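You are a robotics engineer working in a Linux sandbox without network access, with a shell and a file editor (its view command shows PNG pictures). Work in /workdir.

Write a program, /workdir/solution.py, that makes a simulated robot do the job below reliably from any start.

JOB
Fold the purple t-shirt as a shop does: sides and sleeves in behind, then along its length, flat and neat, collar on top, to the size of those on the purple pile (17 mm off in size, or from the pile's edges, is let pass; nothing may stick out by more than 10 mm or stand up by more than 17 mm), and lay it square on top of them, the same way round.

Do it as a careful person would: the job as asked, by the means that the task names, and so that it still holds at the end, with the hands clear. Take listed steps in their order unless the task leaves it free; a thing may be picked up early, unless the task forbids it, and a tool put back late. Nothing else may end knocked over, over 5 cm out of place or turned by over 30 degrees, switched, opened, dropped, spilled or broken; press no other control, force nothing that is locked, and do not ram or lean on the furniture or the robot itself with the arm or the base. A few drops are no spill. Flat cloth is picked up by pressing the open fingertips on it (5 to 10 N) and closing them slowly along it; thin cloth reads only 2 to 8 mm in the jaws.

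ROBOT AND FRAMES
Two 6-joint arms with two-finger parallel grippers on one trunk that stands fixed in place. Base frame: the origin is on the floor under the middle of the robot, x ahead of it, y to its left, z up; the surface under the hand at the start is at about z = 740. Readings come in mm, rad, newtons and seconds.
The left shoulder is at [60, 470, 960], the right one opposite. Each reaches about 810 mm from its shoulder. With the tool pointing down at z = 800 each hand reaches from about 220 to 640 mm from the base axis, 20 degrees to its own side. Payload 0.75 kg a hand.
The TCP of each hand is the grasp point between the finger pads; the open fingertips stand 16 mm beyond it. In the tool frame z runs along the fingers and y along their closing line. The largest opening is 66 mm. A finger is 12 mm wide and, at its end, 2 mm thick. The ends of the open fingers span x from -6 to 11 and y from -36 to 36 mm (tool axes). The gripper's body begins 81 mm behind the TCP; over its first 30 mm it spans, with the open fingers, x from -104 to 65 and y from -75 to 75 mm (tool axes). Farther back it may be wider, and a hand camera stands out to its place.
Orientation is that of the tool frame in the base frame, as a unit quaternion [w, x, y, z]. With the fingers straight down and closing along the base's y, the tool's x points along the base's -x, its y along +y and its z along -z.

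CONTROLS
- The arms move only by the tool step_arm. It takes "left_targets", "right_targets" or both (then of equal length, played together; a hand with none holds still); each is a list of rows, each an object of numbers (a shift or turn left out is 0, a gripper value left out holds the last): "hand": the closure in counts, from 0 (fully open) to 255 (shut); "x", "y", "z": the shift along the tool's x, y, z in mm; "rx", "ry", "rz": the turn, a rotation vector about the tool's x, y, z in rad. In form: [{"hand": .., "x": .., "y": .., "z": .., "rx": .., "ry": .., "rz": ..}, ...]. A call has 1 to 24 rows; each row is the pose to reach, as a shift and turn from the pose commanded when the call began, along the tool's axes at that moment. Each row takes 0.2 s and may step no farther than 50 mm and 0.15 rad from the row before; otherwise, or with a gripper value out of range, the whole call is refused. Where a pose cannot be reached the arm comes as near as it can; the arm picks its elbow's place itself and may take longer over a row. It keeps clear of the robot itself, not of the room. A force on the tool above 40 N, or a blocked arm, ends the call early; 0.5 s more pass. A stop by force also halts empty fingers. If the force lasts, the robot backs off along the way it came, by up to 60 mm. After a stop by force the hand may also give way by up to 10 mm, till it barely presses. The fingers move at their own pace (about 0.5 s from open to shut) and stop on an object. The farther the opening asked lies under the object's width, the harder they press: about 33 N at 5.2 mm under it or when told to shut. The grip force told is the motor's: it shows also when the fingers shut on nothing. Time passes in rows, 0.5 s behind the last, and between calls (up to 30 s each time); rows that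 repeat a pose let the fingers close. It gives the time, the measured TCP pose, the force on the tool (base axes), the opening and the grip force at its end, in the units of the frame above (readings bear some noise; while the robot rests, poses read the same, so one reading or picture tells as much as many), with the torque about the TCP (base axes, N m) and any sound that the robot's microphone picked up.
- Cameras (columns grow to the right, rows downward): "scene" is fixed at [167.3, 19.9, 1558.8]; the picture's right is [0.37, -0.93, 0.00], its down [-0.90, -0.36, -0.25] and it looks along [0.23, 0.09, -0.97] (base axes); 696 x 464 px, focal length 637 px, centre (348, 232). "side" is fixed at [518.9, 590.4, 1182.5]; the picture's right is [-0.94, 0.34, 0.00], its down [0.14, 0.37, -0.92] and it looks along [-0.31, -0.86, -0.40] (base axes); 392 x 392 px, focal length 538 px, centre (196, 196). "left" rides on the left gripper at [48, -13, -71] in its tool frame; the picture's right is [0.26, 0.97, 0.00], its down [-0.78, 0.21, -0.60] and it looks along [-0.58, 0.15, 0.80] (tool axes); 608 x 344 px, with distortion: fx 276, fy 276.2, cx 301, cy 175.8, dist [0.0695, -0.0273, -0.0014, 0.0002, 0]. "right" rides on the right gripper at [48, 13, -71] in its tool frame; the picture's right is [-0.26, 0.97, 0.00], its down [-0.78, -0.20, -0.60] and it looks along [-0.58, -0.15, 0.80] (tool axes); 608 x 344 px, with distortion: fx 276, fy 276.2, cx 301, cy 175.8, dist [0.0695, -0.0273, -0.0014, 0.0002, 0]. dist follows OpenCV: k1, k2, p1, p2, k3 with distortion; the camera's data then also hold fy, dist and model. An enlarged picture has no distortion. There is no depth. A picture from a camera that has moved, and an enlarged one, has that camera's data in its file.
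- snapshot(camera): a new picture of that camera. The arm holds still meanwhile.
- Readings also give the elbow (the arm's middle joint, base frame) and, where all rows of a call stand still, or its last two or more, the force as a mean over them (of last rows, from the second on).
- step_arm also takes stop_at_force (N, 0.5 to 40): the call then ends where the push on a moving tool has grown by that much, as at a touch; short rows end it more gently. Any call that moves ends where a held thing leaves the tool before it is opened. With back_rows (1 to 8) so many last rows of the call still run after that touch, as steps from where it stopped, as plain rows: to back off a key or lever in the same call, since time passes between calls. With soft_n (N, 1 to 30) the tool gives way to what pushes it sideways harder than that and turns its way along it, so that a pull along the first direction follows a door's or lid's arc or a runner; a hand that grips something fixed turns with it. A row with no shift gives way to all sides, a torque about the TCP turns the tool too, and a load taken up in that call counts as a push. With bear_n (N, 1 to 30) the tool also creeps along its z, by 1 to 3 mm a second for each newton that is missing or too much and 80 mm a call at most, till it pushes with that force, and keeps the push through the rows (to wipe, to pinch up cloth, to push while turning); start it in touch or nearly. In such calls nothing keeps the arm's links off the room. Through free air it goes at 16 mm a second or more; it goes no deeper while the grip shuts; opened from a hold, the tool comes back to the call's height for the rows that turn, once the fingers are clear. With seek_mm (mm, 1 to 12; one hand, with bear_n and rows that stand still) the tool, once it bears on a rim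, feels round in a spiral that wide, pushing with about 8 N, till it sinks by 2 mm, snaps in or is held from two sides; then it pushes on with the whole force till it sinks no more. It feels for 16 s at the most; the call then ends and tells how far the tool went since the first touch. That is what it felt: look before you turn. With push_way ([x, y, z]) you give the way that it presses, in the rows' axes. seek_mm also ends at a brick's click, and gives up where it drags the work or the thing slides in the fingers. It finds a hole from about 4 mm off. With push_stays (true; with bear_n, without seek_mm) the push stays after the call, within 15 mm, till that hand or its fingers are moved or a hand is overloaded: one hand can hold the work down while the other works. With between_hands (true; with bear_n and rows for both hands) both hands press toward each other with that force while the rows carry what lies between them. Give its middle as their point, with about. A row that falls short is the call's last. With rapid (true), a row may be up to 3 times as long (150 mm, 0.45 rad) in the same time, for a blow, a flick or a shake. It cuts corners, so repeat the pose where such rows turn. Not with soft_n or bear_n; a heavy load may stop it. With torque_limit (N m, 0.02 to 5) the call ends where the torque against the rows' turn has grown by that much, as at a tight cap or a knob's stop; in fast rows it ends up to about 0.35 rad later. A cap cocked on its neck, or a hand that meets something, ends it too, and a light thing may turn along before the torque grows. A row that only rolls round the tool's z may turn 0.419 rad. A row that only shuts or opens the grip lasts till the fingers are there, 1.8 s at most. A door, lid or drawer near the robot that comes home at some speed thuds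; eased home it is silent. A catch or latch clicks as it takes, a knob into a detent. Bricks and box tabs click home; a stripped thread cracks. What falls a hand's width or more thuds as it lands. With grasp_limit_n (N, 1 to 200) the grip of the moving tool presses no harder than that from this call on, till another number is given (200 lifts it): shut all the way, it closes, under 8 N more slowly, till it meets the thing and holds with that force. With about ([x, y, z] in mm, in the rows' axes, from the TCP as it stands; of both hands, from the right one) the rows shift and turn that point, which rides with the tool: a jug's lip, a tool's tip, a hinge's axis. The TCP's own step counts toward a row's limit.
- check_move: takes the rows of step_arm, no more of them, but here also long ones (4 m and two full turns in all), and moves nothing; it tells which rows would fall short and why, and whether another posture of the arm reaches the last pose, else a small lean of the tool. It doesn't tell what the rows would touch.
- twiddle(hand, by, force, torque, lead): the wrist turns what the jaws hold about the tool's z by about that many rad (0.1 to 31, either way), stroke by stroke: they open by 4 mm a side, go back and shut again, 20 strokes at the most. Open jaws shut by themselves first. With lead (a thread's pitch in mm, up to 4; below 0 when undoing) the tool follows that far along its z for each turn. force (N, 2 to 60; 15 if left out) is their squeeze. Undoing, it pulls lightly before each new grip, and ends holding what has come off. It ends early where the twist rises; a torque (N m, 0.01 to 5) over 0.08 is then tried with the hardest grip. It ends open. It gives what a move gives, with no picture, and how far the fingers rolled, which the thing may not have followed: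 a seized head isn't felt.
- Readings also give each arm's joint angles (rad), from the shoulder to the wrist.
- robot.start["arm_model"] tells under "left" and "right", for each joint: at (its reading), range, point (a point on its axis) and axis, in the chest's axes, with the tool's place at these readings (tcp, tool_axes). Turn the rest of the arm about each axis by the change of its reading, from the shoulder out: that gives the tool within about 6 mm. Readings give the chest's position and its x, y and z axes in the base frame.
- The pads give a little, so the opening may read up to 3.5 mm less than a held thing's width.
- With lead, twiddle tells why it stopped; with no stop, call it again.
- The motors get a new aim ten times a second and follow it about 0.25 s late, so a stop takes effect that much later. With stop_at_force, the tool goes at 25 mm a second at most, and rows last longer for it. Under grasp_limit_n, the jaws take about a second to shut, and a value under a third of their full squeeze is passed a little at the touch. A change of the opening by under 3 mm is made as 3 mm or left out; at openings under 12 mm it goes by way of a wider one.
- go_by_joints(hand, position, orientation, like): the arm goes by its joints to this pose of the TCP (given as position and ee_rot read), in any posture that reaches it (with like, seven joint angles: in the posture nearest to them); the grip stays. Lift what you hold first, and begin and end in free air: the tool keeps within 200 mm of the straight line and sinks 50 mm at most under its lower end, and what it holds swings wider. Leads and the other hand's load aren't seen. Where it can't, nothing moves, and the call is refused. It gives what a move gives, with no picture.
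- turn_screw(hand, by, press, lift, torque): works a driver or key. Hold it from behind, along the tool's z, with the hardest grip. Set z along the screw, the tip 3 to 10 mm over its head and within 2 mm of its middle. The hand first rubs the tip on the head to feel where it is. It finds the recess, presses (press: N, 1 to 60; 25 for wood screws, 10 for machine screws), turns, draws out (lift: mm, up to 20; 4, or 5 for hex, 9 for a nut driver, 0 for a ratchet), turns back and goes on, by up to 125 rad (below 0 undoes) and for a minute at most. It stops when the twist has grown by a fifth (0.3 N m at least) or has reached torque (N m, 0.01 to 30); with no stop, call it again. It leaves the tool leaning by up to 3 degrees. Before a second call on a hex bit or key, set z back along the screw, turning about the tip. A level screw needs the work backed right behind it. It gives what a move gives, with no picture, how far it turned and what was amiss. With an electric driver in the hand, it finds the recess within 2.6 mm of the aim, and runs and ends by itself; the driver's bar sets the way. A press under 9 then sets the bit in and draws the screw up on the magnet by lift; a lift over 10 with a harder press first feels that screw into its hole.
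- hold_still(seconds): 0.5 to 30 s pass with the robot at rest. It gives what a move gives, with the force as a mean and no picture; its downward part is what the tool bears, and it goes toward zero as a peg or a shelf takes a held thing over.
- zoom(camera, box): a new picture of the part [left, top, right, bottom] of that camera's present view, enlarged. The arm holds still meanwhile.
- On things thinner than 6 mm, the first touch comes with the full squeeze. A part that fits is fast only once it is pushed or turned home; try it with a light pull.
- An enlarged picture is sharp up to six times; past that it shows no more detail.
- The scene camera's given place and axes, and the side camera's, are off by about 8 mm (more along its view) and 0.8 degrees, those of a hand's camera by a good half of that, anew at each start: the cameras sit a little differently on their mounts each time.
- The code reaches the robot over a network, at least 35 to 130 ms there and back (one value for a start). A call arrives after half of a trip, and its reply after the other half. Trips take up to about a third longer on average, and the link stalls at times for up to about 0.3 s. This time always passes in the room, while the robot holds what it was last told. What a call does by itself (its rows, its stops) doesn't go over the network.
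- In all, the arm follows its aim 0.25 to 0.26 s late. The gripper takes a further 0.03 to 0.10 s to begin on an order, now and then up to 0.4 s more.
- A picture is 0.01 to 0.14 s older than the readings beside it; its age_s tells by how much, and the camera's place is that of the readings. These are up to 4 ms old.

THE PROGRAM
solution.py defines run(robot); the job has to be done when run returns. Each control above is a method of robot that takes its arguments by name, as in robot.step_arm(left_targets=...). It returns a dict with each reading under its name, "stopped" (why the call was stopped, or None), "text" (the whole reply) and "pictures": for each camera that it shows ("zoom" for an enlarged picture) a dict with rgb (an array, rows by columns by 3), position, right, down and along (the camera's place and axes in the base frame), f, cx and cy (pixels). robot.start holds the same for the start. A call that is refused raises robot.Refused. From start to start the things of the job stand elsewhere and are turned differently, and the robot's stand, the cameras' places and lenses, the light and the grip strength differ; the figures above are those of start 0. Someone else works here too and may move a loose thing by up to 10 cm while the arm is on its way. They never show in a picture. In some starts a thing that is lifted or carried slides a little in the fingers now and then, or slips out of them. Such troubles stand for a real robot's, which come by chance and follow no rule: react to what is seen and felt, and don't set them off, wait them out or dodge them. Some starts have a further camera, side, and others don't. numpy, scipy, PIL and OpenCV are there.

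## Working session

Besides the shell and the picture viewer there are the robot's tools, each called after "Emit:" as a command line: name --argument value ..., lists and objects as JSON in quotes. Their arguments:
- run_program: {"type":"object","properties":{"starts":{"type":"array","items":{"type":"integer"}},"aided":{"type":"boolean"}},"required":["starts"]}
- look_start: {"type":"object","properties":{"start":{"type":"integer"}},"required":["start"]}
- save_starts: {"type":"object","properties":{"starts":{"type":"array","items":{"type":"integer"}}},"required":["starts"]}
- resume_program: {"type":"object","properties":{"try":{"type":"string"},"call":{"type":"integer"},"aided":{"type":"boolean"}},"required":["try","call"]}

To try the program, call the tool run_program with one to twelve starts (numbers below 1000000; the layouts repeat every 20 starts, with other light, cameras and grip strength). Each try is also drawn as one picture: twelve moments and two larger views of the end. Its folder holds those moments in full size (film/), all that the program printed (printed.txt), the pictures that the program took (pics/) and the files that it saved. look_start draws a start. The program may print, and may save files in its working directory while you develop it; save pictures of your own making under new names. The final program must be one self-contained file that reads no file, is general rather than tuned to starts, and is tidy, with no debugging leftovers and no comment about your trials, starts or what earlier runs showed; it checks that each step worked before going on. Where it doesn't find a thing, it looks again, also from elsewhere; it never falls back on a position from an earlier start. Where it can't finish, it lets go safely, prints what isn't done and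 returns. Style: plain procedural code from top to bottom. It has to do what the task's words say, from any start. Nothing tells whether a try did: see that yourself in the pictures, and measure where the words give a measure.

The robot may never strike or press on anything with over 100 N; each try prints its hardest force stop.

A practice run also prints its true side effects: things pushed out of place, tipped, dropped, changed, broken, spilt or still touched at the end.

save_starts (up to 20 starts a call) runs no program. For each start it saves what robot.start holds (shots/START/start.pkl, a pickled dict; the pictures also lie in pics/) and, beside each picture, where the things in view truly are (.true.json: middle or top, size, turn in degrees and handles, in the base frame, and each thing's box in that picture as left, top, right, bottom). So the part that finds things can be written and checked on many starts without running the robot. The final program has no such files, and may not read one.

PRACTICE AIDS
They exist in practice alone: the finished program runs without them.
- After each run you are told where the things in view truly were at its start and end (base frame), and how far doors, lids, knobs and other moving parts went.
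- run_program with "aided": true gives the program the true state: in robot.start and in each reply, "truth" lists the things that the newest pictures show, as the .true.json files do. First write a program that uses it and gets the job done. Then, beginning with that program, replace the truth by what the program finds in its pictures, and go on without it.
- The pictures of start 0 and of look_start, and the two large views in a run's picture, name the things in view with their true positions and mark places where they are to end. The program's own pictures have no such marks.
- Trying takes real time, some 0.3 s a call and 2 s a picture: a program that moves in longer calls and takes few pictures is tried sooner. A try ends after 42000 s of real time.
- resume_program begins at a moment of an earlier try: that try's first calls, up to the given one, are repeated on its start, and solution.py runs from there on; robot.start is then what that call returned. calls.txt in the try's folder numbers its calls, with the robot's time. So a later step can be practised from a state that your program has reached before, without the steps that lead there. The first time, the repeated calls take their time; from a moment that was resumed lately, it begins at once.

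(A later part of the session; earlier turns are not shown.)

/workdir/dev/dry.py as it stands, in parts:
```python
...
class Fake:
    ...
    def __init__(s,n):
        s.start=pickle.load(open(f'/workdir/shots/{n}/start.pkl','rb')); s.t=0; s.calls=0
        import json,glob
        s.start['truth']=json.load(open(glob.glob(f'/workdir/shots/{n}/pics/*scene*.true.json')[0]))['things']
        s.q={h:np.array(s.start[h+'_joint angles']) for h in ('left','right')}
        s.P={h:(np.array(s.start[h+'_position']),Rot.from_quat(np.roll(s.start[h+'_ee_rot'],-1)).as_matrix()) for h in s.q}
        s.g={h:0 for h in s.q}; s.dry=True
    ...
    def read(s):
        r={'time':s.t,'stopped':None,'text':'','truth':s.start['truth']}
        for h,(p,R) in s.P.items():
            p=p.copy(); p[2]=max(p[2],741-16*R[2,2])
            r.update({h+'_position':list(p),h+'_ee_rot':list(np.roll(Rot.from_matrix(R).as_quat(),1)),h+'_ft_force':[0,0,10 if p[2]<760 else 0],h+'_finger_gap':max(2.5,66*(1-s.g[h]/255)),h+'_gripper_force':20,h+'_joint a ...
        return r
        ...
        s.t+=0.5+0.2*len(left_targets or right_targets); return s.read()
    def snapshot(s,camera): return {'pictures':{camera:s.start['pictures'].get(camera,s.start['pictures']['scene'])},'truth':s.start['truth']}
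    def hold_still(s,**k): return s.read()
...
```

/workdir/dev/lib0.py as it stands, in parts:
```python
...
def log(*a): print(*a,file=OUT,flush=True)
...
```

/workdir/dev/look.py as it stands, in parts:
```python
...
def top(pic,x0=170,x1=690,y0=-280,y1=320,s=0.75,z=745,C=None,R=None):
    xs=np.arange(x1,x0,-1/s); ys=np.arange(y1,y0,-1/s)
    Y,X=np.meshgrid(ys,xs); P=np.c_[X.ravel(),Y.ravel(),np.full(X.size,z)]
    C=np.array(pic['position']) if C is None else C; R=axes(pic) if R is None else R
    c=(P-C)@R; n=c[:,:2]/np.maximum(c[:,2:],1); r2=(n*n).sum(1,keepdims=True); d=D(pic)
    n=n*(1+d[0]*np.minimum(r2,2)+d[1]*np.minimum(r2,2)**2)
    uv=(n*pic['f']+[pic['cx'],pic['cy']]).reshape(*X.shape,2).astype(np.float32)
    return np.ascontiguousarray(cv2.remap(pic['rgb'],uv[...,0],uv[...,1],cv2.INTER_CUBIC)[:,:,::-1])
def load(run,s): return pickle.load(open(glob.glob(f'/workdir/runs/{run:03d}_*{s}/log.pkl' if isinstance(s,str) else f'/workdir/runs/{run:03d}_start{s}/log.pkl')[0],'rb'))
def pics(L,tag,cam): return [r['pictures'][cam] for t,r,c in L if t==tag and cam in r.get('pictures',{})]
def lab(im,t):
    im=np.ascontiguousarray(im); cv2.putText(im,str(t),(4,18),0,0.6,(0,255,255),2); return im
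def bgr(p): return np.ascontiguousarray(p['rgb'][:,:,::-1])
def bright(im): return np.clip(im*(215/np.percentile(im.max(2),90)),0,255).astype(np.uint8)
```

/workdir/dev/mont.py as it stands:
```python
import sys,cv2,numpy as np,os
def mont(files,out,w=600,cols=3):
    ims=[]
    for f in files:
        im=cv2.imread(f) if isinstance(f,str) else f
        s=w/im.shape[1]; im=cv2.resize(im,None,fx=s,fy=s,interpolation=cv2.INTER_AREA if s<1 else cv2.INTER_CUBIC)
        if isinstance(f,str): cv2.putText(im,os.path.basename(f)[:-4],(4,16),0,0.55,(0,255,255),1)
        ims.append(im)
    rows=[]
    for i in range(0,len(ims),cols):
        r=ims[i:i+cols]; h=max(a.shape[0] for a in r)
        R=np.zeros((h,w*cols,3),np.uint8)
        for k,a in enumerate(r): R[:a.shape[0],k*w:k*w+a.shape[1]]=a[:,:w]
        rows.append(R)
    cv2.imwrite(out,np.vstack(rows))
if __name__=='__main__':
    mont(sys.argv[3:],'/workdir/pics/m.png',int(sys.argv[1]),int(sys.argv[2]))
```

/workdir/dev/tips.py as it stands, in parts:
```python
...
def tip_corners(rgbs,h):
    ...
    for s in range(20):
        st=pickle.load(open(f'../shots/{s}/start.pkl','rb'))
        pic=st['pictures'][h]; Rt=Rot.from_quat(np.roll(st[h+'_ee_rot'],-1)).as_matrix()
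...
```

View /workdir/pics/m.png

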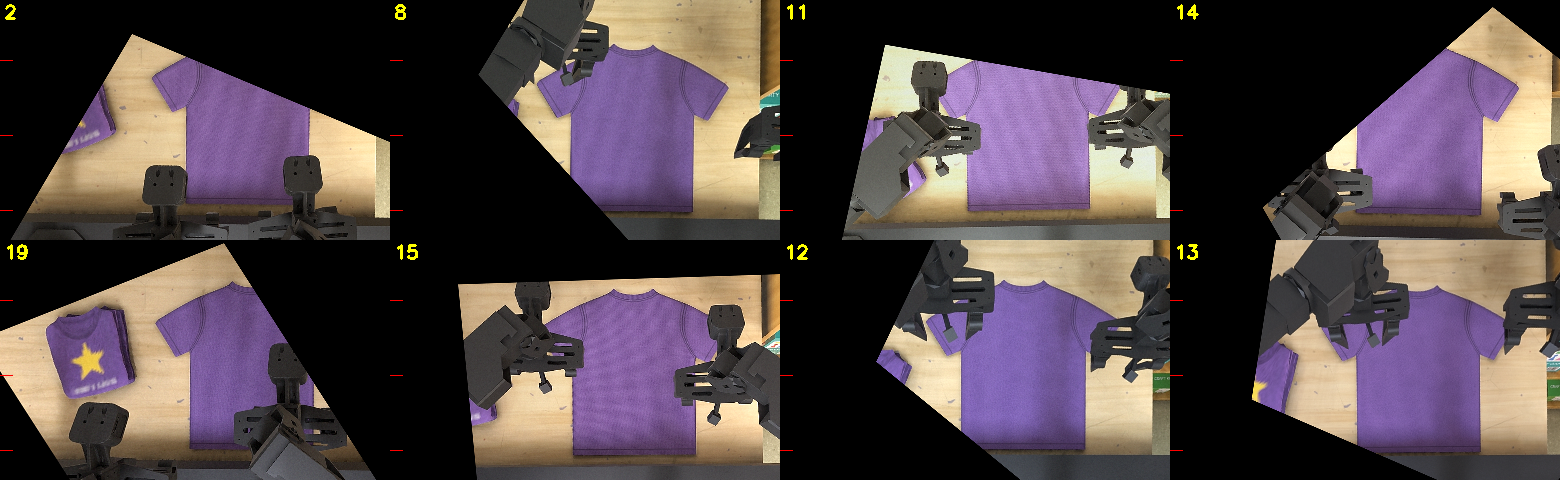

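```bash
cd /workdir/dev
cat > p1_base.py <<'E'
import cv2
import numpy as np
from scipy.optimize import least_squares
from scipy.spatial.transform import Rotation as Rot

HANDS = ("left", "right")
SHOULDER = {"left": np.array([60.0, 470, 960]), "right": np.array([60.0, -470, 960])}
SIGN = {"left": 1, "right": -1}
TABLE = 741.0
TIP = 16.0      # the fingertips stand this far beyond the TCP
WRIST = 216.0   # the wrist joint lies this far behind the fingertips

# Half outline of the shirt in its own frame: x from the hem to the collar, y from its middle.
HALF_SHIRT = np.array([(0, 166.5), (270, 166.5), (256, 202), (346, 252), (378, 200), (406, 150),
                       (434, 85), (450.5, 51), (442, 38), (436, 0)], float)
SHIRT = np.vstack([HALF_SHIRT, (HALF_SHIRT[::-1] * [1, -1])[1:]])
HEM_CORNER, SLEEVE_CORNER, SHOULDER_X = HALF_SHIRT[0], HALF_SHIRT[3], 431.0


class Failed(Exception):
    """A step that could not be done."""


# ---------------------------------------------------------------- plane geometry

def unit(azimuth):
    return np.array([np.cos(np.radians(azimuth)), np.sin(np.radians(azimuth))])


def bearing(v):
    return np.degrees(np.arctan2(v[1], v[0]))


def to_base(frame, points):
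    """Points of a plane frame (x, y, degrees) in the base frame."""
    return np.asarray(points, float) @ np.array([unit(frame[2]), unit(frame[2] + 90)]) + frame[:2]


def to_frame(frame, points):
    return (np.asarray(points, float) - frame[:2]) @ np.array([unit(frame[2]), unit(frame[2] + 90)]).T


def outline_distance(points, polygon):
    """Signed distance of each point from the nearest side of a closed polygon."""
    sides = np.roll(polygon, -1, 0) - polygon
    rel = points[:, None] - polygon
    along = np.clip((rel * sides).sum(-1) / (sides * sides).sum(-1), 0, 1)
    rel = rel - along[..., None] * sides
    dist = np.linalg.norm(rel, axis=-1)
    i, k = np.arange(len(points)), dist.argmin(1)
    return dist[i, k] * np.sign(sides[k, 0] * rel[i, k, 1] - sides[k, 1] * rel[i, k, 0])


def fit_line(u, v, slope_weight=30.0):
    """Robust line v(u) as polynomial coefficients; a short stretch is taken as nearly level."""
    middle = np.median(u)
    keep = slice(None, None, max(1, len(u) // 80))
    fit = least_squares(lambda c: np.r_[c[0] * (u[keep] - middle) + c[1] - v[keep], slope_weight * c[0]],
                        [0, np.median(v)], loss="soft_l1", f_scale=1.5, x_scale=[0.01, 1]).x
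    return np.array([fit[0], fit[1] - fit[0] * middle])

E
cat > p2_vis.py <<'E'

# ---------------------------------------------------------------- pictures

def camera_axes(pic):
    u, _, v = np.linalg.svd(np.array([pic["right"], pic["down"], pic["along"]], float).T)
    return u @ v


def lens(pic):
    matrix = np.array([[pic["f"], 0, pic["cx"]], [0, pic.get("fy", pic["f"]), pic["cy"]], [0, 0, 1.0]])
    return matrix, np.array(pic.get("dist", np.zeros(5)), float)


def project(pic, points, place, axes):
    local = (np.array(points, float).reshape(-1, 3) - place) @ axes
    return cv2.projectPoints(local, np.zeros(3), np.zeros(3), *lens(pic))[0].reshape(-1, 2)


def on_plane(pic, pixels, z):
    """Where the pixels' rays meet the level plane at height z (x, y)."""
    if len(pixels) == 0:
        return np.zeros((0, 2))
    flat = cv2.undistortPoints(np.array(pixels, float).reshape(-1, 1, 2), *lens(pic)).reshape(-1, 2)
    rays = np.c_[flat, np.ones(len(flat))] @ camera_axes(pic).T
    place = np.array(pic["position"], float)
    return place[:2] + rays[:, :2] * ((z - place[2]) / np.minimum(rays[:, 2], -1e-3))[:, None]


def colour_masks(pic):
    """Masks of the purple cloth and of the wooden top."""
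    r, g, b = np.moveaxis(cv2.GaussianBlur(pic["rgb"], (0, 0), 0.8).astype(np.float32) + 4, 2, 0)
    purple = (np.log(b / g) > 0.17) & (r > g) & (b > 45)
    wood = (np.log(r / b) > 0.15) & (np.log(g / b) > 0.08) & (r > 70)
    return cv2.morphologyEx(purple.astype(np.uint8), cv2.MORPH_OPEN, np.ones((3, 3))), wood.astype(np.uint8)


def edge_pixels(pic):
    """Pixels where cloth borders on the table; borders with the arms and the picture's rim are left out."""
    purple, wood = colour_masks(pic)
    contours = cv2.findContours(purple, cv2.RETR_EXTERNAL, cv2.CHAIN_APPROX_NONE)[0]
    contours = [c.reshape(-1, 2) for c in contours if cv2.contourArea(c) > 150]
    if not contours:
        return np.zeros((0, 2))
    px = np.vstack(contours)
    inside = np.all((px > 2) & (px < np.array(purple.shape[::-1]) - 3), axis=1)
    return px[inside & (cv2.dilate(wood, np.ones((7, 7)))[px[:, 1], px[:, 0]] > 0)]


def edge_points(pic, z=TABLE + 1):
    return on_plane(pic, edge_pixels(pic), z)


def top_map(pic, z, cell=5.0):
    """Grid over the table: +1 cloth, -1 wood, 0 unseen. Index (i, j) lies at origin + cell * (i, j)."""
    origin = np.array([-100.0, -600.0])
    grid = origin + cell * np.moveaxis(np.indices((int(1100 / cell), int(1500 / cell))), 0, 2)
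    purple, wood = colour_masks(pic)
    pixels = np.argwhere(np.ones_like(purple))[:, ::-1]
    index = np.round((on_plane(pic, pixels, z) - origin) / cell).astype(int)
    ok = np.all((index >= 0) & (index < grid.shape[:2]), axis=1)
    total = np.zeros(grid.shape[:2], np.float32)
    np.add.at(total, tuple(index[ok].T), (purple.astype(np.float32) - wood).ravel()[ok])
    return np.sign(total), origin, cell


def search_shape(pic, polygon, z, turns):
    """Coarse frame (x, y, degrees) in which the polygon covers most cloth and least wood."""
    grid, origin, cell = top_map(pic, z)
    grid[grid < 0] = -2
    best = (-np.inf, None)
    for turn in turns:
        corners = to_base([0, 0, turn], polygon) / cell
        low = np.floor(corners.min(0))
        stamp = np.zeros(np.ceil(corners.max(0) - low).astype(int) + 1, np.float32)
        cv2.fillPoly(stamp, [np.round(corners - low).astype(np.int32)[:, ::-1]], 1.0)
        score = cv2.matchTemplate(grid, stamp, cv2.TM_CCORR) / stamp.sum()
        at = np.unravel_index(score.argmax(), score.shape)
        if score[at] > best[0]:
            best = (score[at], np.r_[origin + cell * (at - low), turn])
    return best[1]


def fit_shape(points, polygon, frame, part=None, gates=(40, 18, 8)):
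    """Refines the frame so that the polygon lies on the edge points (those in the given part of it).
    Returns the frame, or None where too little of the outline is seen."""
    guess = frame = np.array(frame, float)
    for gate in gates:
        local = to_frame(frame, points)
        near = np.abs(outline_distance(local, polygon)) < gate if len(points) else np.zeros(0, bool)
        if part is not None:
            near &= part(local)
        if near.sum() < 60:
            return None
        used = points[near][::max(1, near.sum() // 200)]
        frame = least_squares(lambda f: np.r_[outline_distance(to_frame(f, used), polygon), 0.05 * (f - guess)],
                              frame, loss="soft_l1", f_scale=2.0).x
    return frame


def side_line(points, frame, side, span, band=(55, 135)):
    """Line |y|(x), in the frame, of the edge on that side (+1 left, -1 right) within span; None if unseen."""
    x, y = (to_frame(frame, points) * [1, side]).T
    near = (x > span[0]) & (x < span[1]) & (y > band[0]) & (y < band[1])
    return fit_line(x[near], y[near]) if near.sum() >= 25 else None

E
cat > tv.py <<'E'
exec(open('p1_base.py').read()); exec(open('p2_vis.py').read())
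import pickle,look,time
for s in range(20):
    st=pickle.load(open(f'../shots/{s}/start.pkl','rb')); pic=st['pictures']['scene']; t=time.time()
    f=search_shape(pic,SHIRT,742,range(-30,31,6)); P=edge_points(pic); g=fit_shape(P,SHIRT,f)
    d=outline_distance(to_frame(g,P),SHIRT); d=d[np.abs(d)<10]
    print(s,np.round(f),np.round(g,1),len(d),round(d.mean(),1),round(d.std(),1),round(time.time()-t,1),end=' | ')
print()
for s in (0,1,3,6,7,16):
    L=look.load(12,s); print(s)
    f0=fit_shape(edge_points(look.pics(L,'start','scene')[0]),SHIRT,[200,20,0])
    f=fit_shape(edge_points(look.pics(L,'dragged','scene')[0]),SHIRT,[234,-45,0],lambda p:p[:,1]>-60)
    o=[]
    for tag in ('fixed','side-1'):
        P=edge_points(look.pics(L,tag,'scene')[0],746); g=fit_shape(edge_points(look.pics(L,tag,'scene')[0]),SHIRT,f,lambda p:p[:,1]>-60)
        o.append((np.round(g-f,1),np.round(np.polyval(side_line(P,g,-1,(10,420)),[0,215,430]))))
    print('  ',np.round(f-(f0-[200,19.7,0]),1),o)
    if s==0: continue
    f=np.array([234,45,0.])
    for tag,i in (('dragged',1),('fixed',1),('side1',0)):
        P=edge_points(look.pics(L,tag,'scene')[i],746); a=side_line(P,f,-1,(10,420),(40,140)); b=side_line(P,f,1,(10,420),(40,140)) if tag!='dragged' else a*0
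        print('    ',tag,np.round(np.polyval(a,[0,215,430])),np.round(np.polyval(a+b,[0,215,430])),end='')
    print()
E
python3 tv.py
```

```text
0 [220.  35.   0.] [217.5  35.9   0.4] 722 1.1 1.3 0.1 | 1 [210.  20.   0.] [210.8  20.5   0.9] 916 -2.7 2.5 0.1 | 2 [220.  20.   0.] [215.7  16.7   1.3] 610 -1.3 2.5 0.1 | 3 [190.  30.   0.] [187.9  29.4  -0.8] 696 -0.4 1.8 0.1 | 4 [185.  40.   0.] [187.4  41.   -0.6] 920 2.2 1.6 0.1 | 5 [205.  25.   0.] [205.9  23.    1.2] 637 -0.2 1.7 0.1 | 6 [200.  25.   0.] [200.1  24.3   1.1] 825 -0.2 2.4 0.1 | 7 [190.  20.   0.] [192.5  22.3  -0.3] 944 -2.1 2.8 0.1 | 8 [190.  35.   0.] [190.6  40.1  -1.1] 703 -0.0 2.5 0.1 | 9 [190.  25.   0.] [188.5  24.8   0. ] 952 -1.1 1.9 0.1 | 10 [190.  20.   0.] [186.2  22.5  -0.3] 741 0.6 2.7 0.1 | 11 [205.  15.   0.] [201.7  14.7   0.6] 582 -1.6 3.6 0.1 | 12 [200.  30.   0.] [201.9  30.6   0.7] 641 0.4 2.2 0.1 | 13 [190.  20.   0.] [187.3  15.6   1. ] 663 -0.7 2.3 0.1 | 14 [190.  15.   0.] [190.6  19.3  -2. ] 692 1.3 2.2 0.1 | 15 [180.  30.   0.] [179.5  29.9   0.2] 782 -2.3 3.3 0.1 | 16 [200.  30.   0.] [199.1  26.8   0.3] 803 -0.5 2.5 0.1 | 17 [200.  25.   0.] [201.5  24.3   0.6] 773 0.5 1.6 0.1 | 18 [180.  10.   0.] [178.9  16.3  -1.1] 765 -3.2 3.0 0.1 | 19 [200.  10.   0.] [198.9   8.1   0.9] 555 -0.4 2.3 0.1 | 
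0
   [230.3 -46.7   3. ] [(array([-0. , -0.2,  0.1]), array([ 87.,  94., 102.])), (array([-0.7,  1.1, -0.5]), array([90., 94., 98.]))]
1
   [215.4 -58.8   4. ] [(array([ 0.5, -0.1,  0.1]), array([62., 78., 94.])), (array([ 2.6,  0.4, -0.2]), array([64., 79., 93.]))]
     dragged [69. 82. 95.] [69. 82. 95.]     fixed [68. 83. 97.] [154. 170. 186.]     side1 [69. 81. 93.] [157. 171. 185.]
3
   [224.9 -51.4   3.5] [(array([-0.5,  0.2, -0.1]), array([83., 87., 90.])), (array([ 4.2, -0.8,  0.4]), array([79., 86., 93.]))]
     dragged [74. 79. 84.] [74. 79. 84.]     fixed [77. 79. 82.] [163. 161. 158.]     side1 [74. 79. 84.] [162. 162. 161.]
6
   [231.6 -50.5   3.9] [(array([-0.3,  0.7, -0.1]), array([83., 88., 93.])), (array([ 0.8,  1.3, -0.6]), array([82., 88., 94.]))]
     dragged [83. 86. 88.] [83. 86. 88.]     fixed [83. 85. 87.] [171. 178. 186.]     side1 [83. 86. 88.] [174. 181. 187.]
7
   [222.8 -50.9   2.4] [(array([ 0.9, -0.9,  0.2]), array([78., 85., 93.])), (array([ 5.5, -1.8,  0.6]), array([79., 87., 95.]))]
     dragged [88. 85. 82.] [88. 85. 82.]     fixed [91. 86. 81.] [168. 162. 156.]     side1 [92. 85. 78.] [167. 163. 159.]
16
   [225.5 -53.7   4.8] [(array([ 4.8, -2.7,  0.9]), array([ 77.,  90., 104.])), (array([ 6. , -1. ,  0.5]), array([ 79.,  93., 107.]))]
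     dragged [ 88.  94. 100.] [ 88.  94. 100.]     fixed [ 90.  95. 100.] [177. 187. 197.]     side1 [ 87.  94. 101.] [175. 187. 200.]
```

```bash
cd /workdir/dev; python3 - <<'E'
from look import *
ims=[]
S=(0,1,3,6,7,16); Ls={s:load(12,s) for s in S}
for s in S: ims.append(lab(bright(top(pics(Ls[s],'side-1','scene')[0],205,400,-160,0,1.6,748)),s))
for tag in ('arc','released'):
  for s in S: ims.append(lab(bright(bgr(pics(Ls[s],tag,'left')[0]))[0:260,130:470],tag))
for s in S: ims.append(lab(bright(top(pics(Ls[s],'side1','scene')[0],205,400,-70,150,1.2,748)),s))
mont(ims,'../pics/m.png',260,6)
E
for s in 1 6 16; do grep -E "^(corner|closed|fix) " ../runs/012_start$s/out.txt | head -8 | cut -c1-100; done
```

```text
corner left [239.8 -91. ] off [2.8 0. ]
corner right [ 573.2 -180.5] off [-4.8 -7.5]
closed         t=21.6 l p=[253.6 -87.4 756.3] err=[ 8.6 -6.1 12.7] rot=[-1.  -1.7  0.2] F=[5.3, -15.
closed         t=21.6 r p=[ 574.8 -171.8  757.5] err=[ 4.   3.9 14.1] rot=[ 1.3 -0.6 -0.1] F=[-10.4,
fix            t=25.3 l p=[ 246.6 -183.9  760.9] err=[ 6.4  3.2 -2.2] rot=[ 0.9 -0.8  0. ] F=[1.4, 1
fix            t=25.3 r p=[ 564.5 -271.4  758.8] err=[-16.2  36.3  -7.2] rot=[1.  1.2 3.2] F=[-10.8,
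fix            t=32.0 l p=[251.1 -70.9 766.2] err=[ 6.   0.9 -0.3] rot=[ 0.5 -0.8  0.1] F=[2.6, -2.4
fix            t=32.0 r p=[565.6   1.4 766.6] err=[ 1.2 -1.4  0.2] rot=[-0.3  0.5 -0.5] F=[-12.1, -1
corner left [234.9 -95.1] off [ 2.9 -5.1]
corner right [ 567.6 -179.6] off [-5.4 -3.6]
closed         t=22.8 l p=[246.1 -84.9 759.3] err=[  1.8 -10.9  15.7] rot=[-1.8 -1.3 -0. ] F=[5.6, -
closed         t=22.8 r p=[ 570.2 -168.8  757.8] err=[ 6.3 -0.3 14.2] rot=[ 1.  -0.9 -0.2] F=[-16.3,
fix            t=26.1 l p=[ 250.6 -183.7  761.7] err=[ 9.1  0.  -1.4] rot=[ 0.3 -0.5  0.5] F=[7.0, -
fix            t=26.1 r p=[ 566.3 -268.5  757.7] err=[-10.5  35.7  -8.3] rot=[0.5 0.8 3.1] F=[19.3, 
fix            t=33.2 l p=[248.4 -76.8 766.6] err=[ 4.  -0.   0.1] rot=[ 0.4 -0.5 -0. ] F=[1.9, -7.7
fix            t=33.2 r p=[565.7   3.6 768. ] err=[ 1.  -2.5  1.6] rot=[-0.3  0.1 -0.1] F=[-15.5, -1
corner left [241.6 -79.9] off [7.6 6.1]
corner right [ 571.2 -177. ] off [-4.8 -7. ]
closed         t=22.9 l p=[252.8 -75.  756.9] err=[ 4.5 -8.  12.7] rot=[-1.2 -1.2 -0.1] F=[4.2, -16.
closed         t=22.9 r p=[ 574.5 -169.4  756.5] err=[ 4.1  2.4 13.2] rot=[ 1.1 -0.5 -0.5] F=[-13.2,
fix            t=26.4 l p=[ 252.1 -178.9  763.2] err=[ 6.1  1.7 -0.1] rot=[ 0.5 -0.4 -0. ] F=[-1.4, 
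fix            t=26.4 r p=[ 563.2 -266.1  758.6] err=[-17.9  42.3  -7.4] rot=[1.2 1.2 3.2] F=[-16.0,
fix            t=33.2 l p=[251.6 -58.9 765.4] err=[0.9 0.  2.9] rot=[ 0.1 -1.  -0.6] F=[0.5, -1.7, 4
fix            t=33.2 r p=[564.8  -1.3 766.1] err=[-3.6  3.3  3.3] rot=[-0.  0. -0.] F=[-15.2, -15.5
```

View /workdir/pics/m.png

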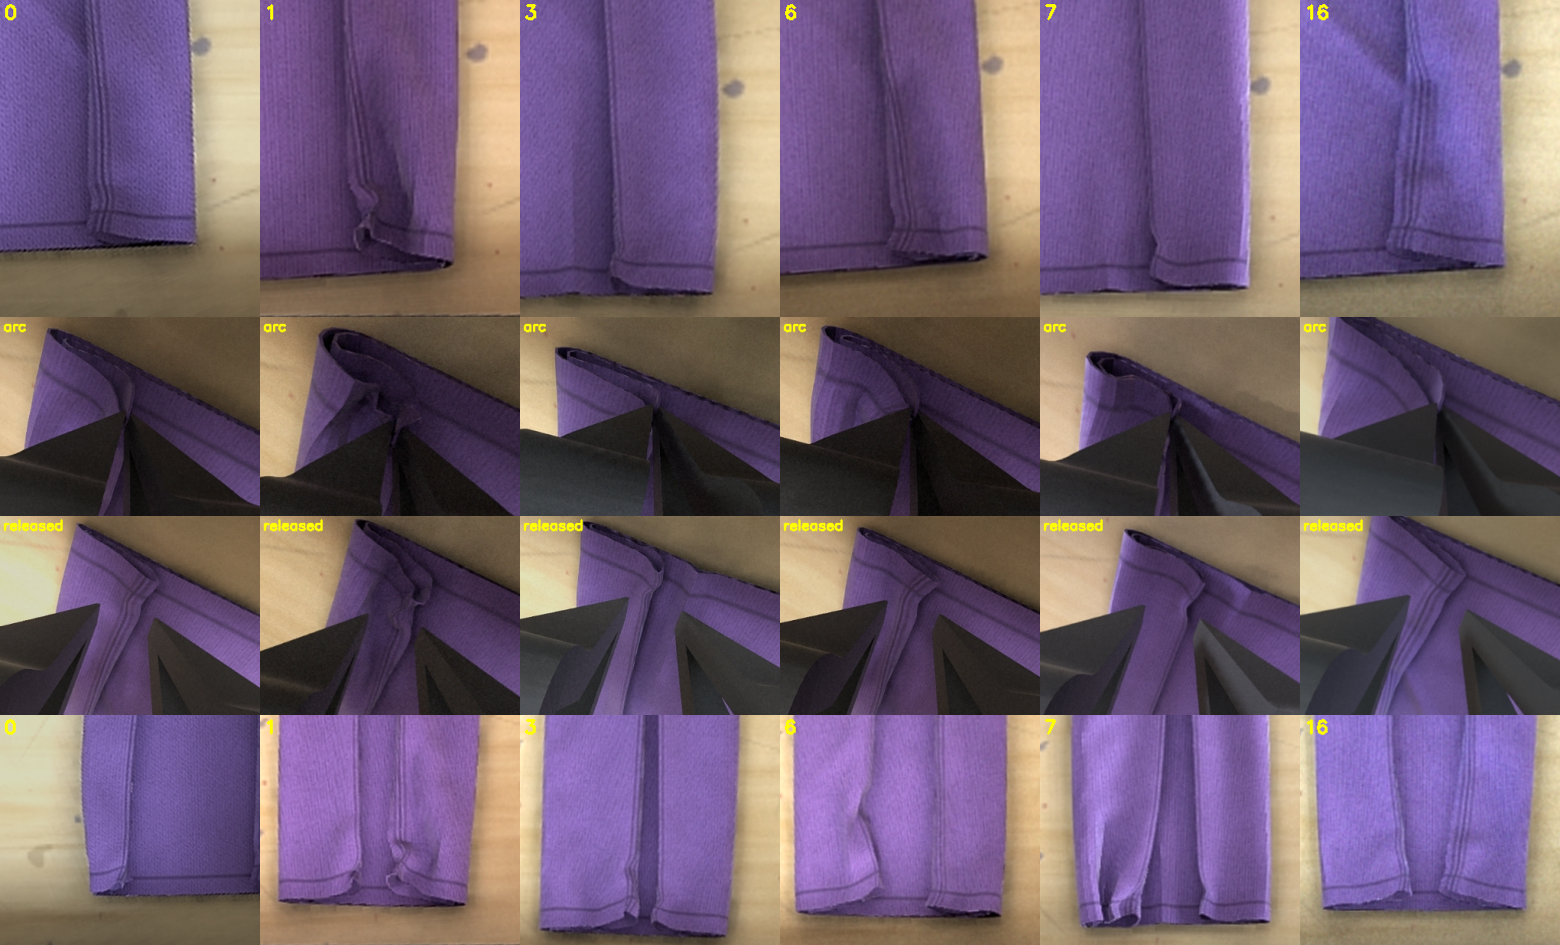

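```bash
cd /workdir/dev; python3 - <<'E'
from look import *
ims=[]
L=load(12,6); L1=load(12,1)
ims.append(bright(bgr(pics(L,'dragged','scene')[0])))
ims.append(bright(bgr(pics(L,'dragged','side')[0]))[60:330])
ims.append(bright(bgr(pics(L1,'dragged','side')[0]))[60:330])
ims.append(bright(bgr(pics(L,'clear','scene')[0])))
mont(ims,'../pics/m.png',700,2)
for s in (1,6,16):
  for t,r,c in load(12,s):
    if 'time' in r and 23<r['time']<27: print(s,r['time'],r['right_position'],np.round(c['right'][0]),r['right_ft_force'],r['right_torque'],r['right_joint angles'])
E
```

```text
1 24.4 [566.0, -271.9, 758.1] [ 573. -290.  766.] [7.6, 6.3, -3.8] [-0.39, -0.08, 0.24] [0.368, 0.93, 0.0, 1.103, 0.016, 1.115, 0.051]
1 25.3 [564.5, -271.4, 758.8] [ 581. -308.  766.] [-10.8, 4.2, -2.9] [-0.49, -0.5, 0.0] [0.367, 0.93, 0.0, 1.101, 0.026, 1.124, 0.037]
6 25.1 [568.5, -267.9, 757.5] [ 573. -286.  766.] [18.0, 10.7, -6.9] [-0.14, -0.15, 0.05] [0.374, 0.944, 0.0, 1.077, 0.014, 1.126, 0.075]
6 26.1 [566.3, -268.5, 757.7] [ 577. -304.  766.] [19.3, 16.9, -5.9] [-0.94, -0.04, 0.09] [0.374, 0.939, 0.0, 1.086, 0.014, 1.126, 0.052]
16 25.4 [565.1, -266.4, 757.4] [ 573. -288.  766.] [19.7, 12.9, -5.5] [-0.52, -0.15, 0.19] [0.377, 0.934, 0.0, 1.1, 0.021, 1.114, 0.061]
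16 26.4 [563.2, -266.1, 758.6] [ 581. -308.  766.] [-16.0, 4.1, -3.6] [-0.41, -0.41, 0.01] [0.375, 0.932, 0.0, 1.098, 0.03, 1.124, 0.044]
```

View /workdir/pics/m.png

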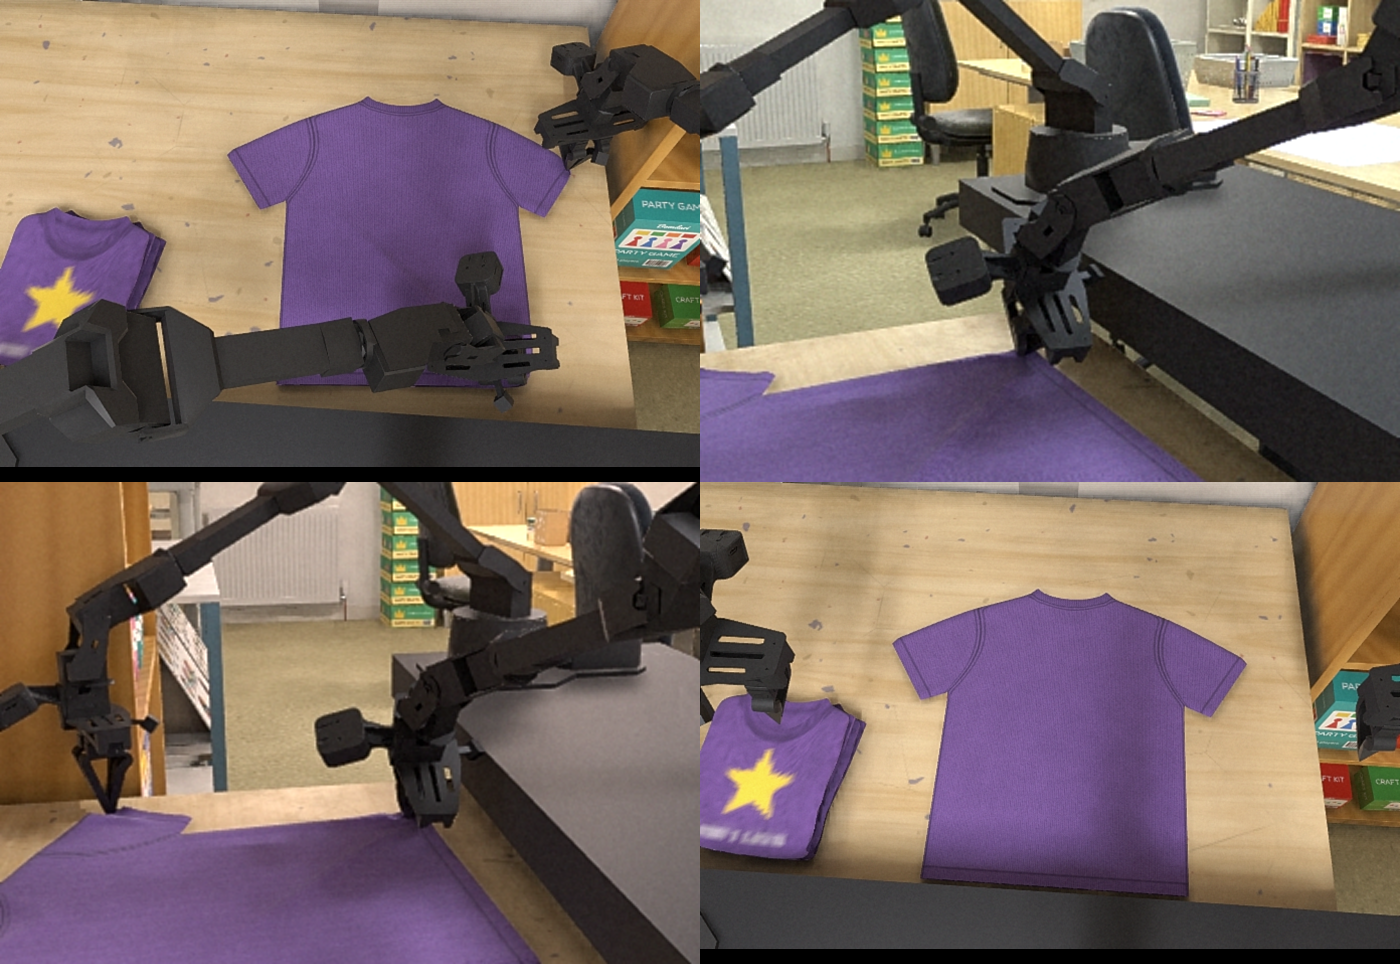

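```bash
cd /workdir/dev
cat > fr.py <<'E'
import pickle,glob,numpy as np
from scipy.spatial.transform import Rotation as Rot
J=[0,1,3,4,5,6]
def fk(m,q):
    p=np.array(m['tcp'],float); R=np.array(m['tool_axes']).T; A=[];C=[]
    Q=np.eye(3); t=np.zeros(3)
    for j in J:
        a=Q@np.array(m['axis'][j]); a/=np.linalg.norm(a); c=Q@np.array(m['point'][j])+t
        A.append(a); C.append(c); r=Rot.from_rotvec(a*(q[j]-m['at'][j])).as_matrix(); Q=r@Q; t=r@(t-c)+c
    p=Q@p+t; return p,Q@R,np.array([np.r_[np.cross(a,p-c),a] for a,c in zip(A,C)]).T
rows=[]
for d in sorted(glob.glob('/workdir/runs/01[02]_*'))+sorted(glob.glob('/workdir/runs/008_*')):
    L=pickle.load(open(d+'/log.pkl','rb')); s=int(d.split('start')[1]); st=pickle.load(open(f'/workdir/shots/{s}/start.pkl','rb'))
    prev={}
    for t,r,c in L:
        if 'time' not in r: continue
        for h in ('left','right'):
            q=np.array(r[h+'_joint angles']); p=np.array(r[h+'_position']); R=Rot.from_quat(np.roll(r[h+'_ee_rot'],-1)).as_matrix()
            if h in prev and not r['stopped'] and p[2]>800:
                _,_,Jm=fk(st['arm_model'][h],q); e=np.r_[c[h][0]-p,Rot.from_matrix(c[h][1]@R.T).as_rotvec()]
                if np.abs(e[:3]).max()<40 and np.abs(q-prev[h]).max()>0.02: rows.append((s,h=='left',*np.linalg.solve(Jm,e),*(q-prev[h])[J],np.hypot(p[0]-60,abs(p[1])-470)))
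            prev[h]=q
A=np.array(rows); print(A.shape)
for j in range(6):
    e=A[:,2+j]; d=A[:,8+j]; o=f'j{J[j]+1}'
    for k in (d>0.06,d<-0.06):
        if k.sum()>5: o+=f'  n={k.sum()} q={np.round(np.percentile(e[k],[10,25,50,75,90])*1000)}'
    print(o)
for s in (0,1,3,6,7,16):
  for l in (0,1):
    k=(A[:,0]==s)&(A[:,1]==l); print(s,l,[ (int(np.median(A[k&(A[:,8+j]>0.06),2+j])*1000),int(np.median(A[k&(A[:,8+j]<-0.06),2+j])*1000)) for j in range(3)])
E
python3 fr.py
```

```text
(526, 15)
j1  n=134 q=[-2. -0.  1.  4.  6.]  n=121 q=[-5. -3. -1.  2.  7.]
j2  n=75 q=[ 3.  6.  9. 14. 17.]  n=414 q=[-34. -25. -15.  -8.  -2.]
j4  n=265 q=[-1.  3.  7. 11. 16.]  n=131 q=[-16. -12.  -8.  -3.   3.]
j5  n=45 q=[-16.  -7.   0.   6.  13.]  n=92 q=[-22. -12.  -5.   3.  17.]
j6  n=309 q=[-12.  -4.   3.   9.  14.]  n=190 q=[-12.  -8.  -4.   1.   7.]
j7  n=206 q=[-10.   0.   4.   9.  12.]  n=134 q=[-9. -4. -1.  4. 14.]
0 0 [(2, -1), (6, -17), (8, -5)]
0 1 [(0, 1), (4, -7), (10, -8)]
1 0 [(0, -2), (14, -15), (4, -11)]
1 1 [(2, -2), (17, -14), (5, -17)]
3 0 [(0, -2), (11, -14), (3, -11)]
3 1 [(1, -1), (3, -17), (7, -5)]
6 0 [(4, -1), (11, -12), (7, -6)]
6 1 [(5, -2), (7, -15), (7, -19)]
7 0 [(7, -2), (13, -10), (3, -5)]
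7 1 [(-2, -2), (2, -22), (14, -2)]
16 0 [(-1, -1), (13, -13), (7, -5)]
16 1 [(0, -1), (7, -13), (5, -5)]
```

```bash
cd /workdir/dev; cat > tc.py <<'E'
exec(open('p1_base.py').read()); exec(open('p2_vis.py').read())
import pickle,look,glob
from tips import tip_corners
def tip2(pics, hand):
    colour = np.max([np.ptp(cv2.GaussianBlur(p["rgb"], (0, 0), 0.8).astype(np.float32), axis=2) * 2
                     + cv2.GaussianBlur(p["rgb"], (0, 0), 0.8).max(2) for p in pics], 0)[:, ::SIGN[hand]]
    out=[]
    for (x0,x1,y0,y1),dirs in (((130,260,50,170),((1,-1),(1,0.27))),((340,470,100,230),((-0.15,-1),(-1,-0.17)))):
        w=cv2.resize(np.ascontiguousarray(colour[y0:y1,x0:x1]),None,fx=4,fy=4,interpolation=cv2.INTER_CUBIC)
        m=(w<(np.percentile(w,8)+np.percentile(w,75))/2).astype(np.uint8)
        m=cv2.morphologyEx(m,cv2.MORPH_OPEN,np.ones((5,5)))
        n,lab,st,_=cv2.connectedComponentsWithStats(m)
        yy,xx=np.nonzero(lab==1+np.argmax(st[1:,4]))
        for d in dirs:
            s=(xx*d[0]+yy*d[1])/np.hypot(*d); k=s>s.max()-1.5
            out.append([x0+(xx[k].mean()-1.5)/4,y0+(yy[k].mean()-1.5)/4])
    out=np.array(out)
    if hand=='right': out[:,0]=colour.shape[1]-1-out[:,0]
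    return out
def solve(pic,uv,h,R):
    sg=SIGN[h]; Rc=R.T@camera_axes(pic)
    P=np.array([[5.8,-33.1*sg,16],[-3.8,-32.9*sg,16],[5.8,33.1*sg,16],[-3.8,32.9*sg,16]])
    s=least_squares(lambda c:(project(pic,P,c,Rc)-uv).ravel(),[48,-13*sg,-71.],loss='soft_l1'); return s.x,np.abs(s.fun).max()
seen=set(); E=[]
for d in sorted(glob.glob('/workdir/runs/01[02]_*'))+sorted(glob.glob('/workdir/runs/008_*')):
    s=int(d.split('start')[1])
    if s in seen: continue
    seen.add(s); L=pickle.load(open(d+'/log.pkl','rb')); st=pickle.load(open(f'/workdir/shots/{s}/start.pkl','rb')); o=f'{s}'
    for h in HANDS:
        P=[st['pictures'][h]]+look.pics(L,'view',h); R=Rot.from_quat(np.roll(st[h+'_ee_rot'],-1)).as_matrix()
        a=solve(P[0],tip_corners([p['rgb'] for p in P],h),h,R); b=solve(P[0],tip2(P,h),h,R); c=solve(P[0],tip2([P[0],P[3]],h),h,R)
        o+=f' | {np.round(a[0])} {a[1]:.1f} {np.round(b[0])} {b[1]:.1f} {np.round(c[0]-b[0])} {c[1]:.1f}'
    print(o)
E
python3 tc.py
python3 - <<'E'
import json,glob,numpy as np,pickle
for s in range(20):
    T=[]
    for f in glob.glob(f'/workdir/shots/{s}/pics/*.true.json'): T+=[t for t in json.load(open(f))['things'] if t['name'].startswith('folded')]
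    T={t['centre'][2]:t for t in T}
    if 771 in T:
        a=T[771]; psi=np.radians(a['yaw']+90); o=''
        if 750 in T: d=np.array(T[750]['centre'][:2])-a['centre'][:2]; o=np.round([d@[np.cos(psi),np.sin(psi)],d@[-np.sin(psi),np.cos(psi)],T[750]['yaw']-a['yaw']])
        print(s,a['centre'][:2],a['yaw']+90,o,end=' | ')
print()
n=0
for d in sorted(glob.glob('/workdir/runs/0*/log.pkl')):
    L=pickle.load(open(d,'rb')); C=[t['centre'][:2] for _,r,_ in L for t in r.get('truth',[]) if t['name'].startswith('folded') and t['centre'][2]>765]
    if C: n+=1
    if C and np.ptp(C,axis=0).max()>3: print(d,C[0],C[-1])
print(n)
E
```

```text
0 | [ 46.  -9. -67.] 0.6 [ 46.  -9. -67.] 0.8 [ 0. -0. -0.] 0.9 | [ 50.   7. -79.] 1.1 [ 50.   7. -79.] 1.1 [-0. -0.  0.] 1.1
1 | [ 49. -14. -67.] 0.5 [ 49. -14. -67.] 0.8 [ 1. -1. -2.] 17.9 | [ 45.  11. -66.] 4.1 [ 45.  11. -66.] 1.3 [ 0.  0. -1.] 1.9
10 | [ 45.  -6. -67.] 0.4 [ 45.  -6. -67.] 0.5 [ 0. -0. -0.] 0.5 | [ 43.  15. -71.] 0.6 [ 43.  15. -71.] 0.7 [-0.  0.  0.] 0.6
11 | [ 50. -15. -73.] 0.2 [ 50. -15. -73.] 0.3 [-0. -0. -0.] 0.8 | [ 49.  17. -79.] 0.5 [ 49.  17. -79.] 0.5 [-0. -0.  0.] 0.5
2 | [ 50. -12. -70.] 0.3 [ 50. -12. -70.] 0.4 [ 0. -0. -0.] 0.6 | [ 42.   8. -62.] 45.8 [ 42.   8. -62.] 46.1 [  8.   8. -15.] 0.6
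3 | [ 44. -12. -71.] 0.8 [ 44. -12. -71.] 0.6 [ 0. -0. -0.] 0.7 | [ 50.  16. -69.] 0.4 [ 50.  16. -69.] 0.4 [ 0.  0. -0.] 0.6
4 | [ 45. -12. -65.] 0.3 [ 45. -12. -65.] 0.2 [-0. -0. -1.] 60.8 | [ 47.   9. -69.] 0.7 [ 47.   9. -69.] 0.9 [-0.  0.  0.] 0.9
5 | [ 50. -15. -75.] 0.3 [ 50. -15. -74.] 0.8 [ 0. -0. -1.] 1.0 | [ 52.  18. -78.] 0.3 [ 52.  18. -77.] 0.3 [-0. -0.  0.] 0.6
6 | [ 45. -12. -71.] 0.5 [ 45. -12. -70.] 0.5 [ 0. -0. -0.] 0.8 | [ 48.  14. -70.] 0.5 [ 48.  14. -70.] 0.7 [-0. -0.  0.] 0.7
7 | [ 45. -11. -67.] 0.6 [ 45. -11. -67.] 0.5 [ 0. -0. -0.] 0.5 | [ 48.  12. -73.] 0.8 [ 48.  12. -73.] 1.0 [ 0. -0.  0.] 1.3
8 | [ 51. -13. -73.] 0.2 [ 51. -13. -73.] 0.1 [ 0. -0. -0.] 1.0 | [ 44.  11. -73.] 1.3 [ 44.  11. -73.] 1.3 [-0.  0.  0.] 1.3
9 | [ 54. -13. -77.] 0.4 [ 54. -13. -77.] 0.4 [ 0. -0. -0.] 0.6 | [ 48.  10. -68.] 0.2 [ 48.  10. -68.] 0.2 [-0. -0.  0.] 0.2
16 | [ 41. -13. -66.] 1.0 [ 40. -13. -66.] 0.8 [ 0.  0. -0.] 0.9 | [ 43.  11. -68.] 0.7 [ 43.  11. -68.] 0.7 [ 0.  0. -0.] 1.0
0 [380.0, 494.0] 31.0 [  8. -10.  -3.] | 1 [449.0, 488.0] 2.0 [11. -6. -2.] | 3 [357.0, 418.0] -18.0 [ 8. -7. -3.] | 4 [319.0, 380.0] 22.0 [11. -8. -2.] | 5 [416.0, 475.0] -28.0 [ 7. -4. -3.] | 6 [321.0, 401.0] -4.0 [ 11. -12.  -3.] | 7 [378.0, 486.0] 19.0  | 8 [398.0, 431.0] -3.0 [ 11. -11.  -3.] | 9 [361.0, 522.0] 15.0 [13. -1. -2.] | 10 [385.0, 513.0] 8.0 [14. -3. -3.] | 11 [330.0, 419.0] 31.0 [  8. -10.  -2.] | 12 [360.0, 439.0] -17.0 [ 9. -7. -3.] | 13 [389.0, 455.0] -8.0 [ 11. -14.  -3.] | 14 [461.0, 506.0] 18.0 [12. -4. -3.] | 15 [385.0, 490.0] 10.0 [13. -2. -3.] | 16 [376.0, 406.0] 18.0 [12. -4. -3.] | 17 [306.0, 505.0] -5.0 [ 11. -12.  -2.] | 18 [463.0, 511.0] 11.0 [13. -1. -2.] | 
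60
```

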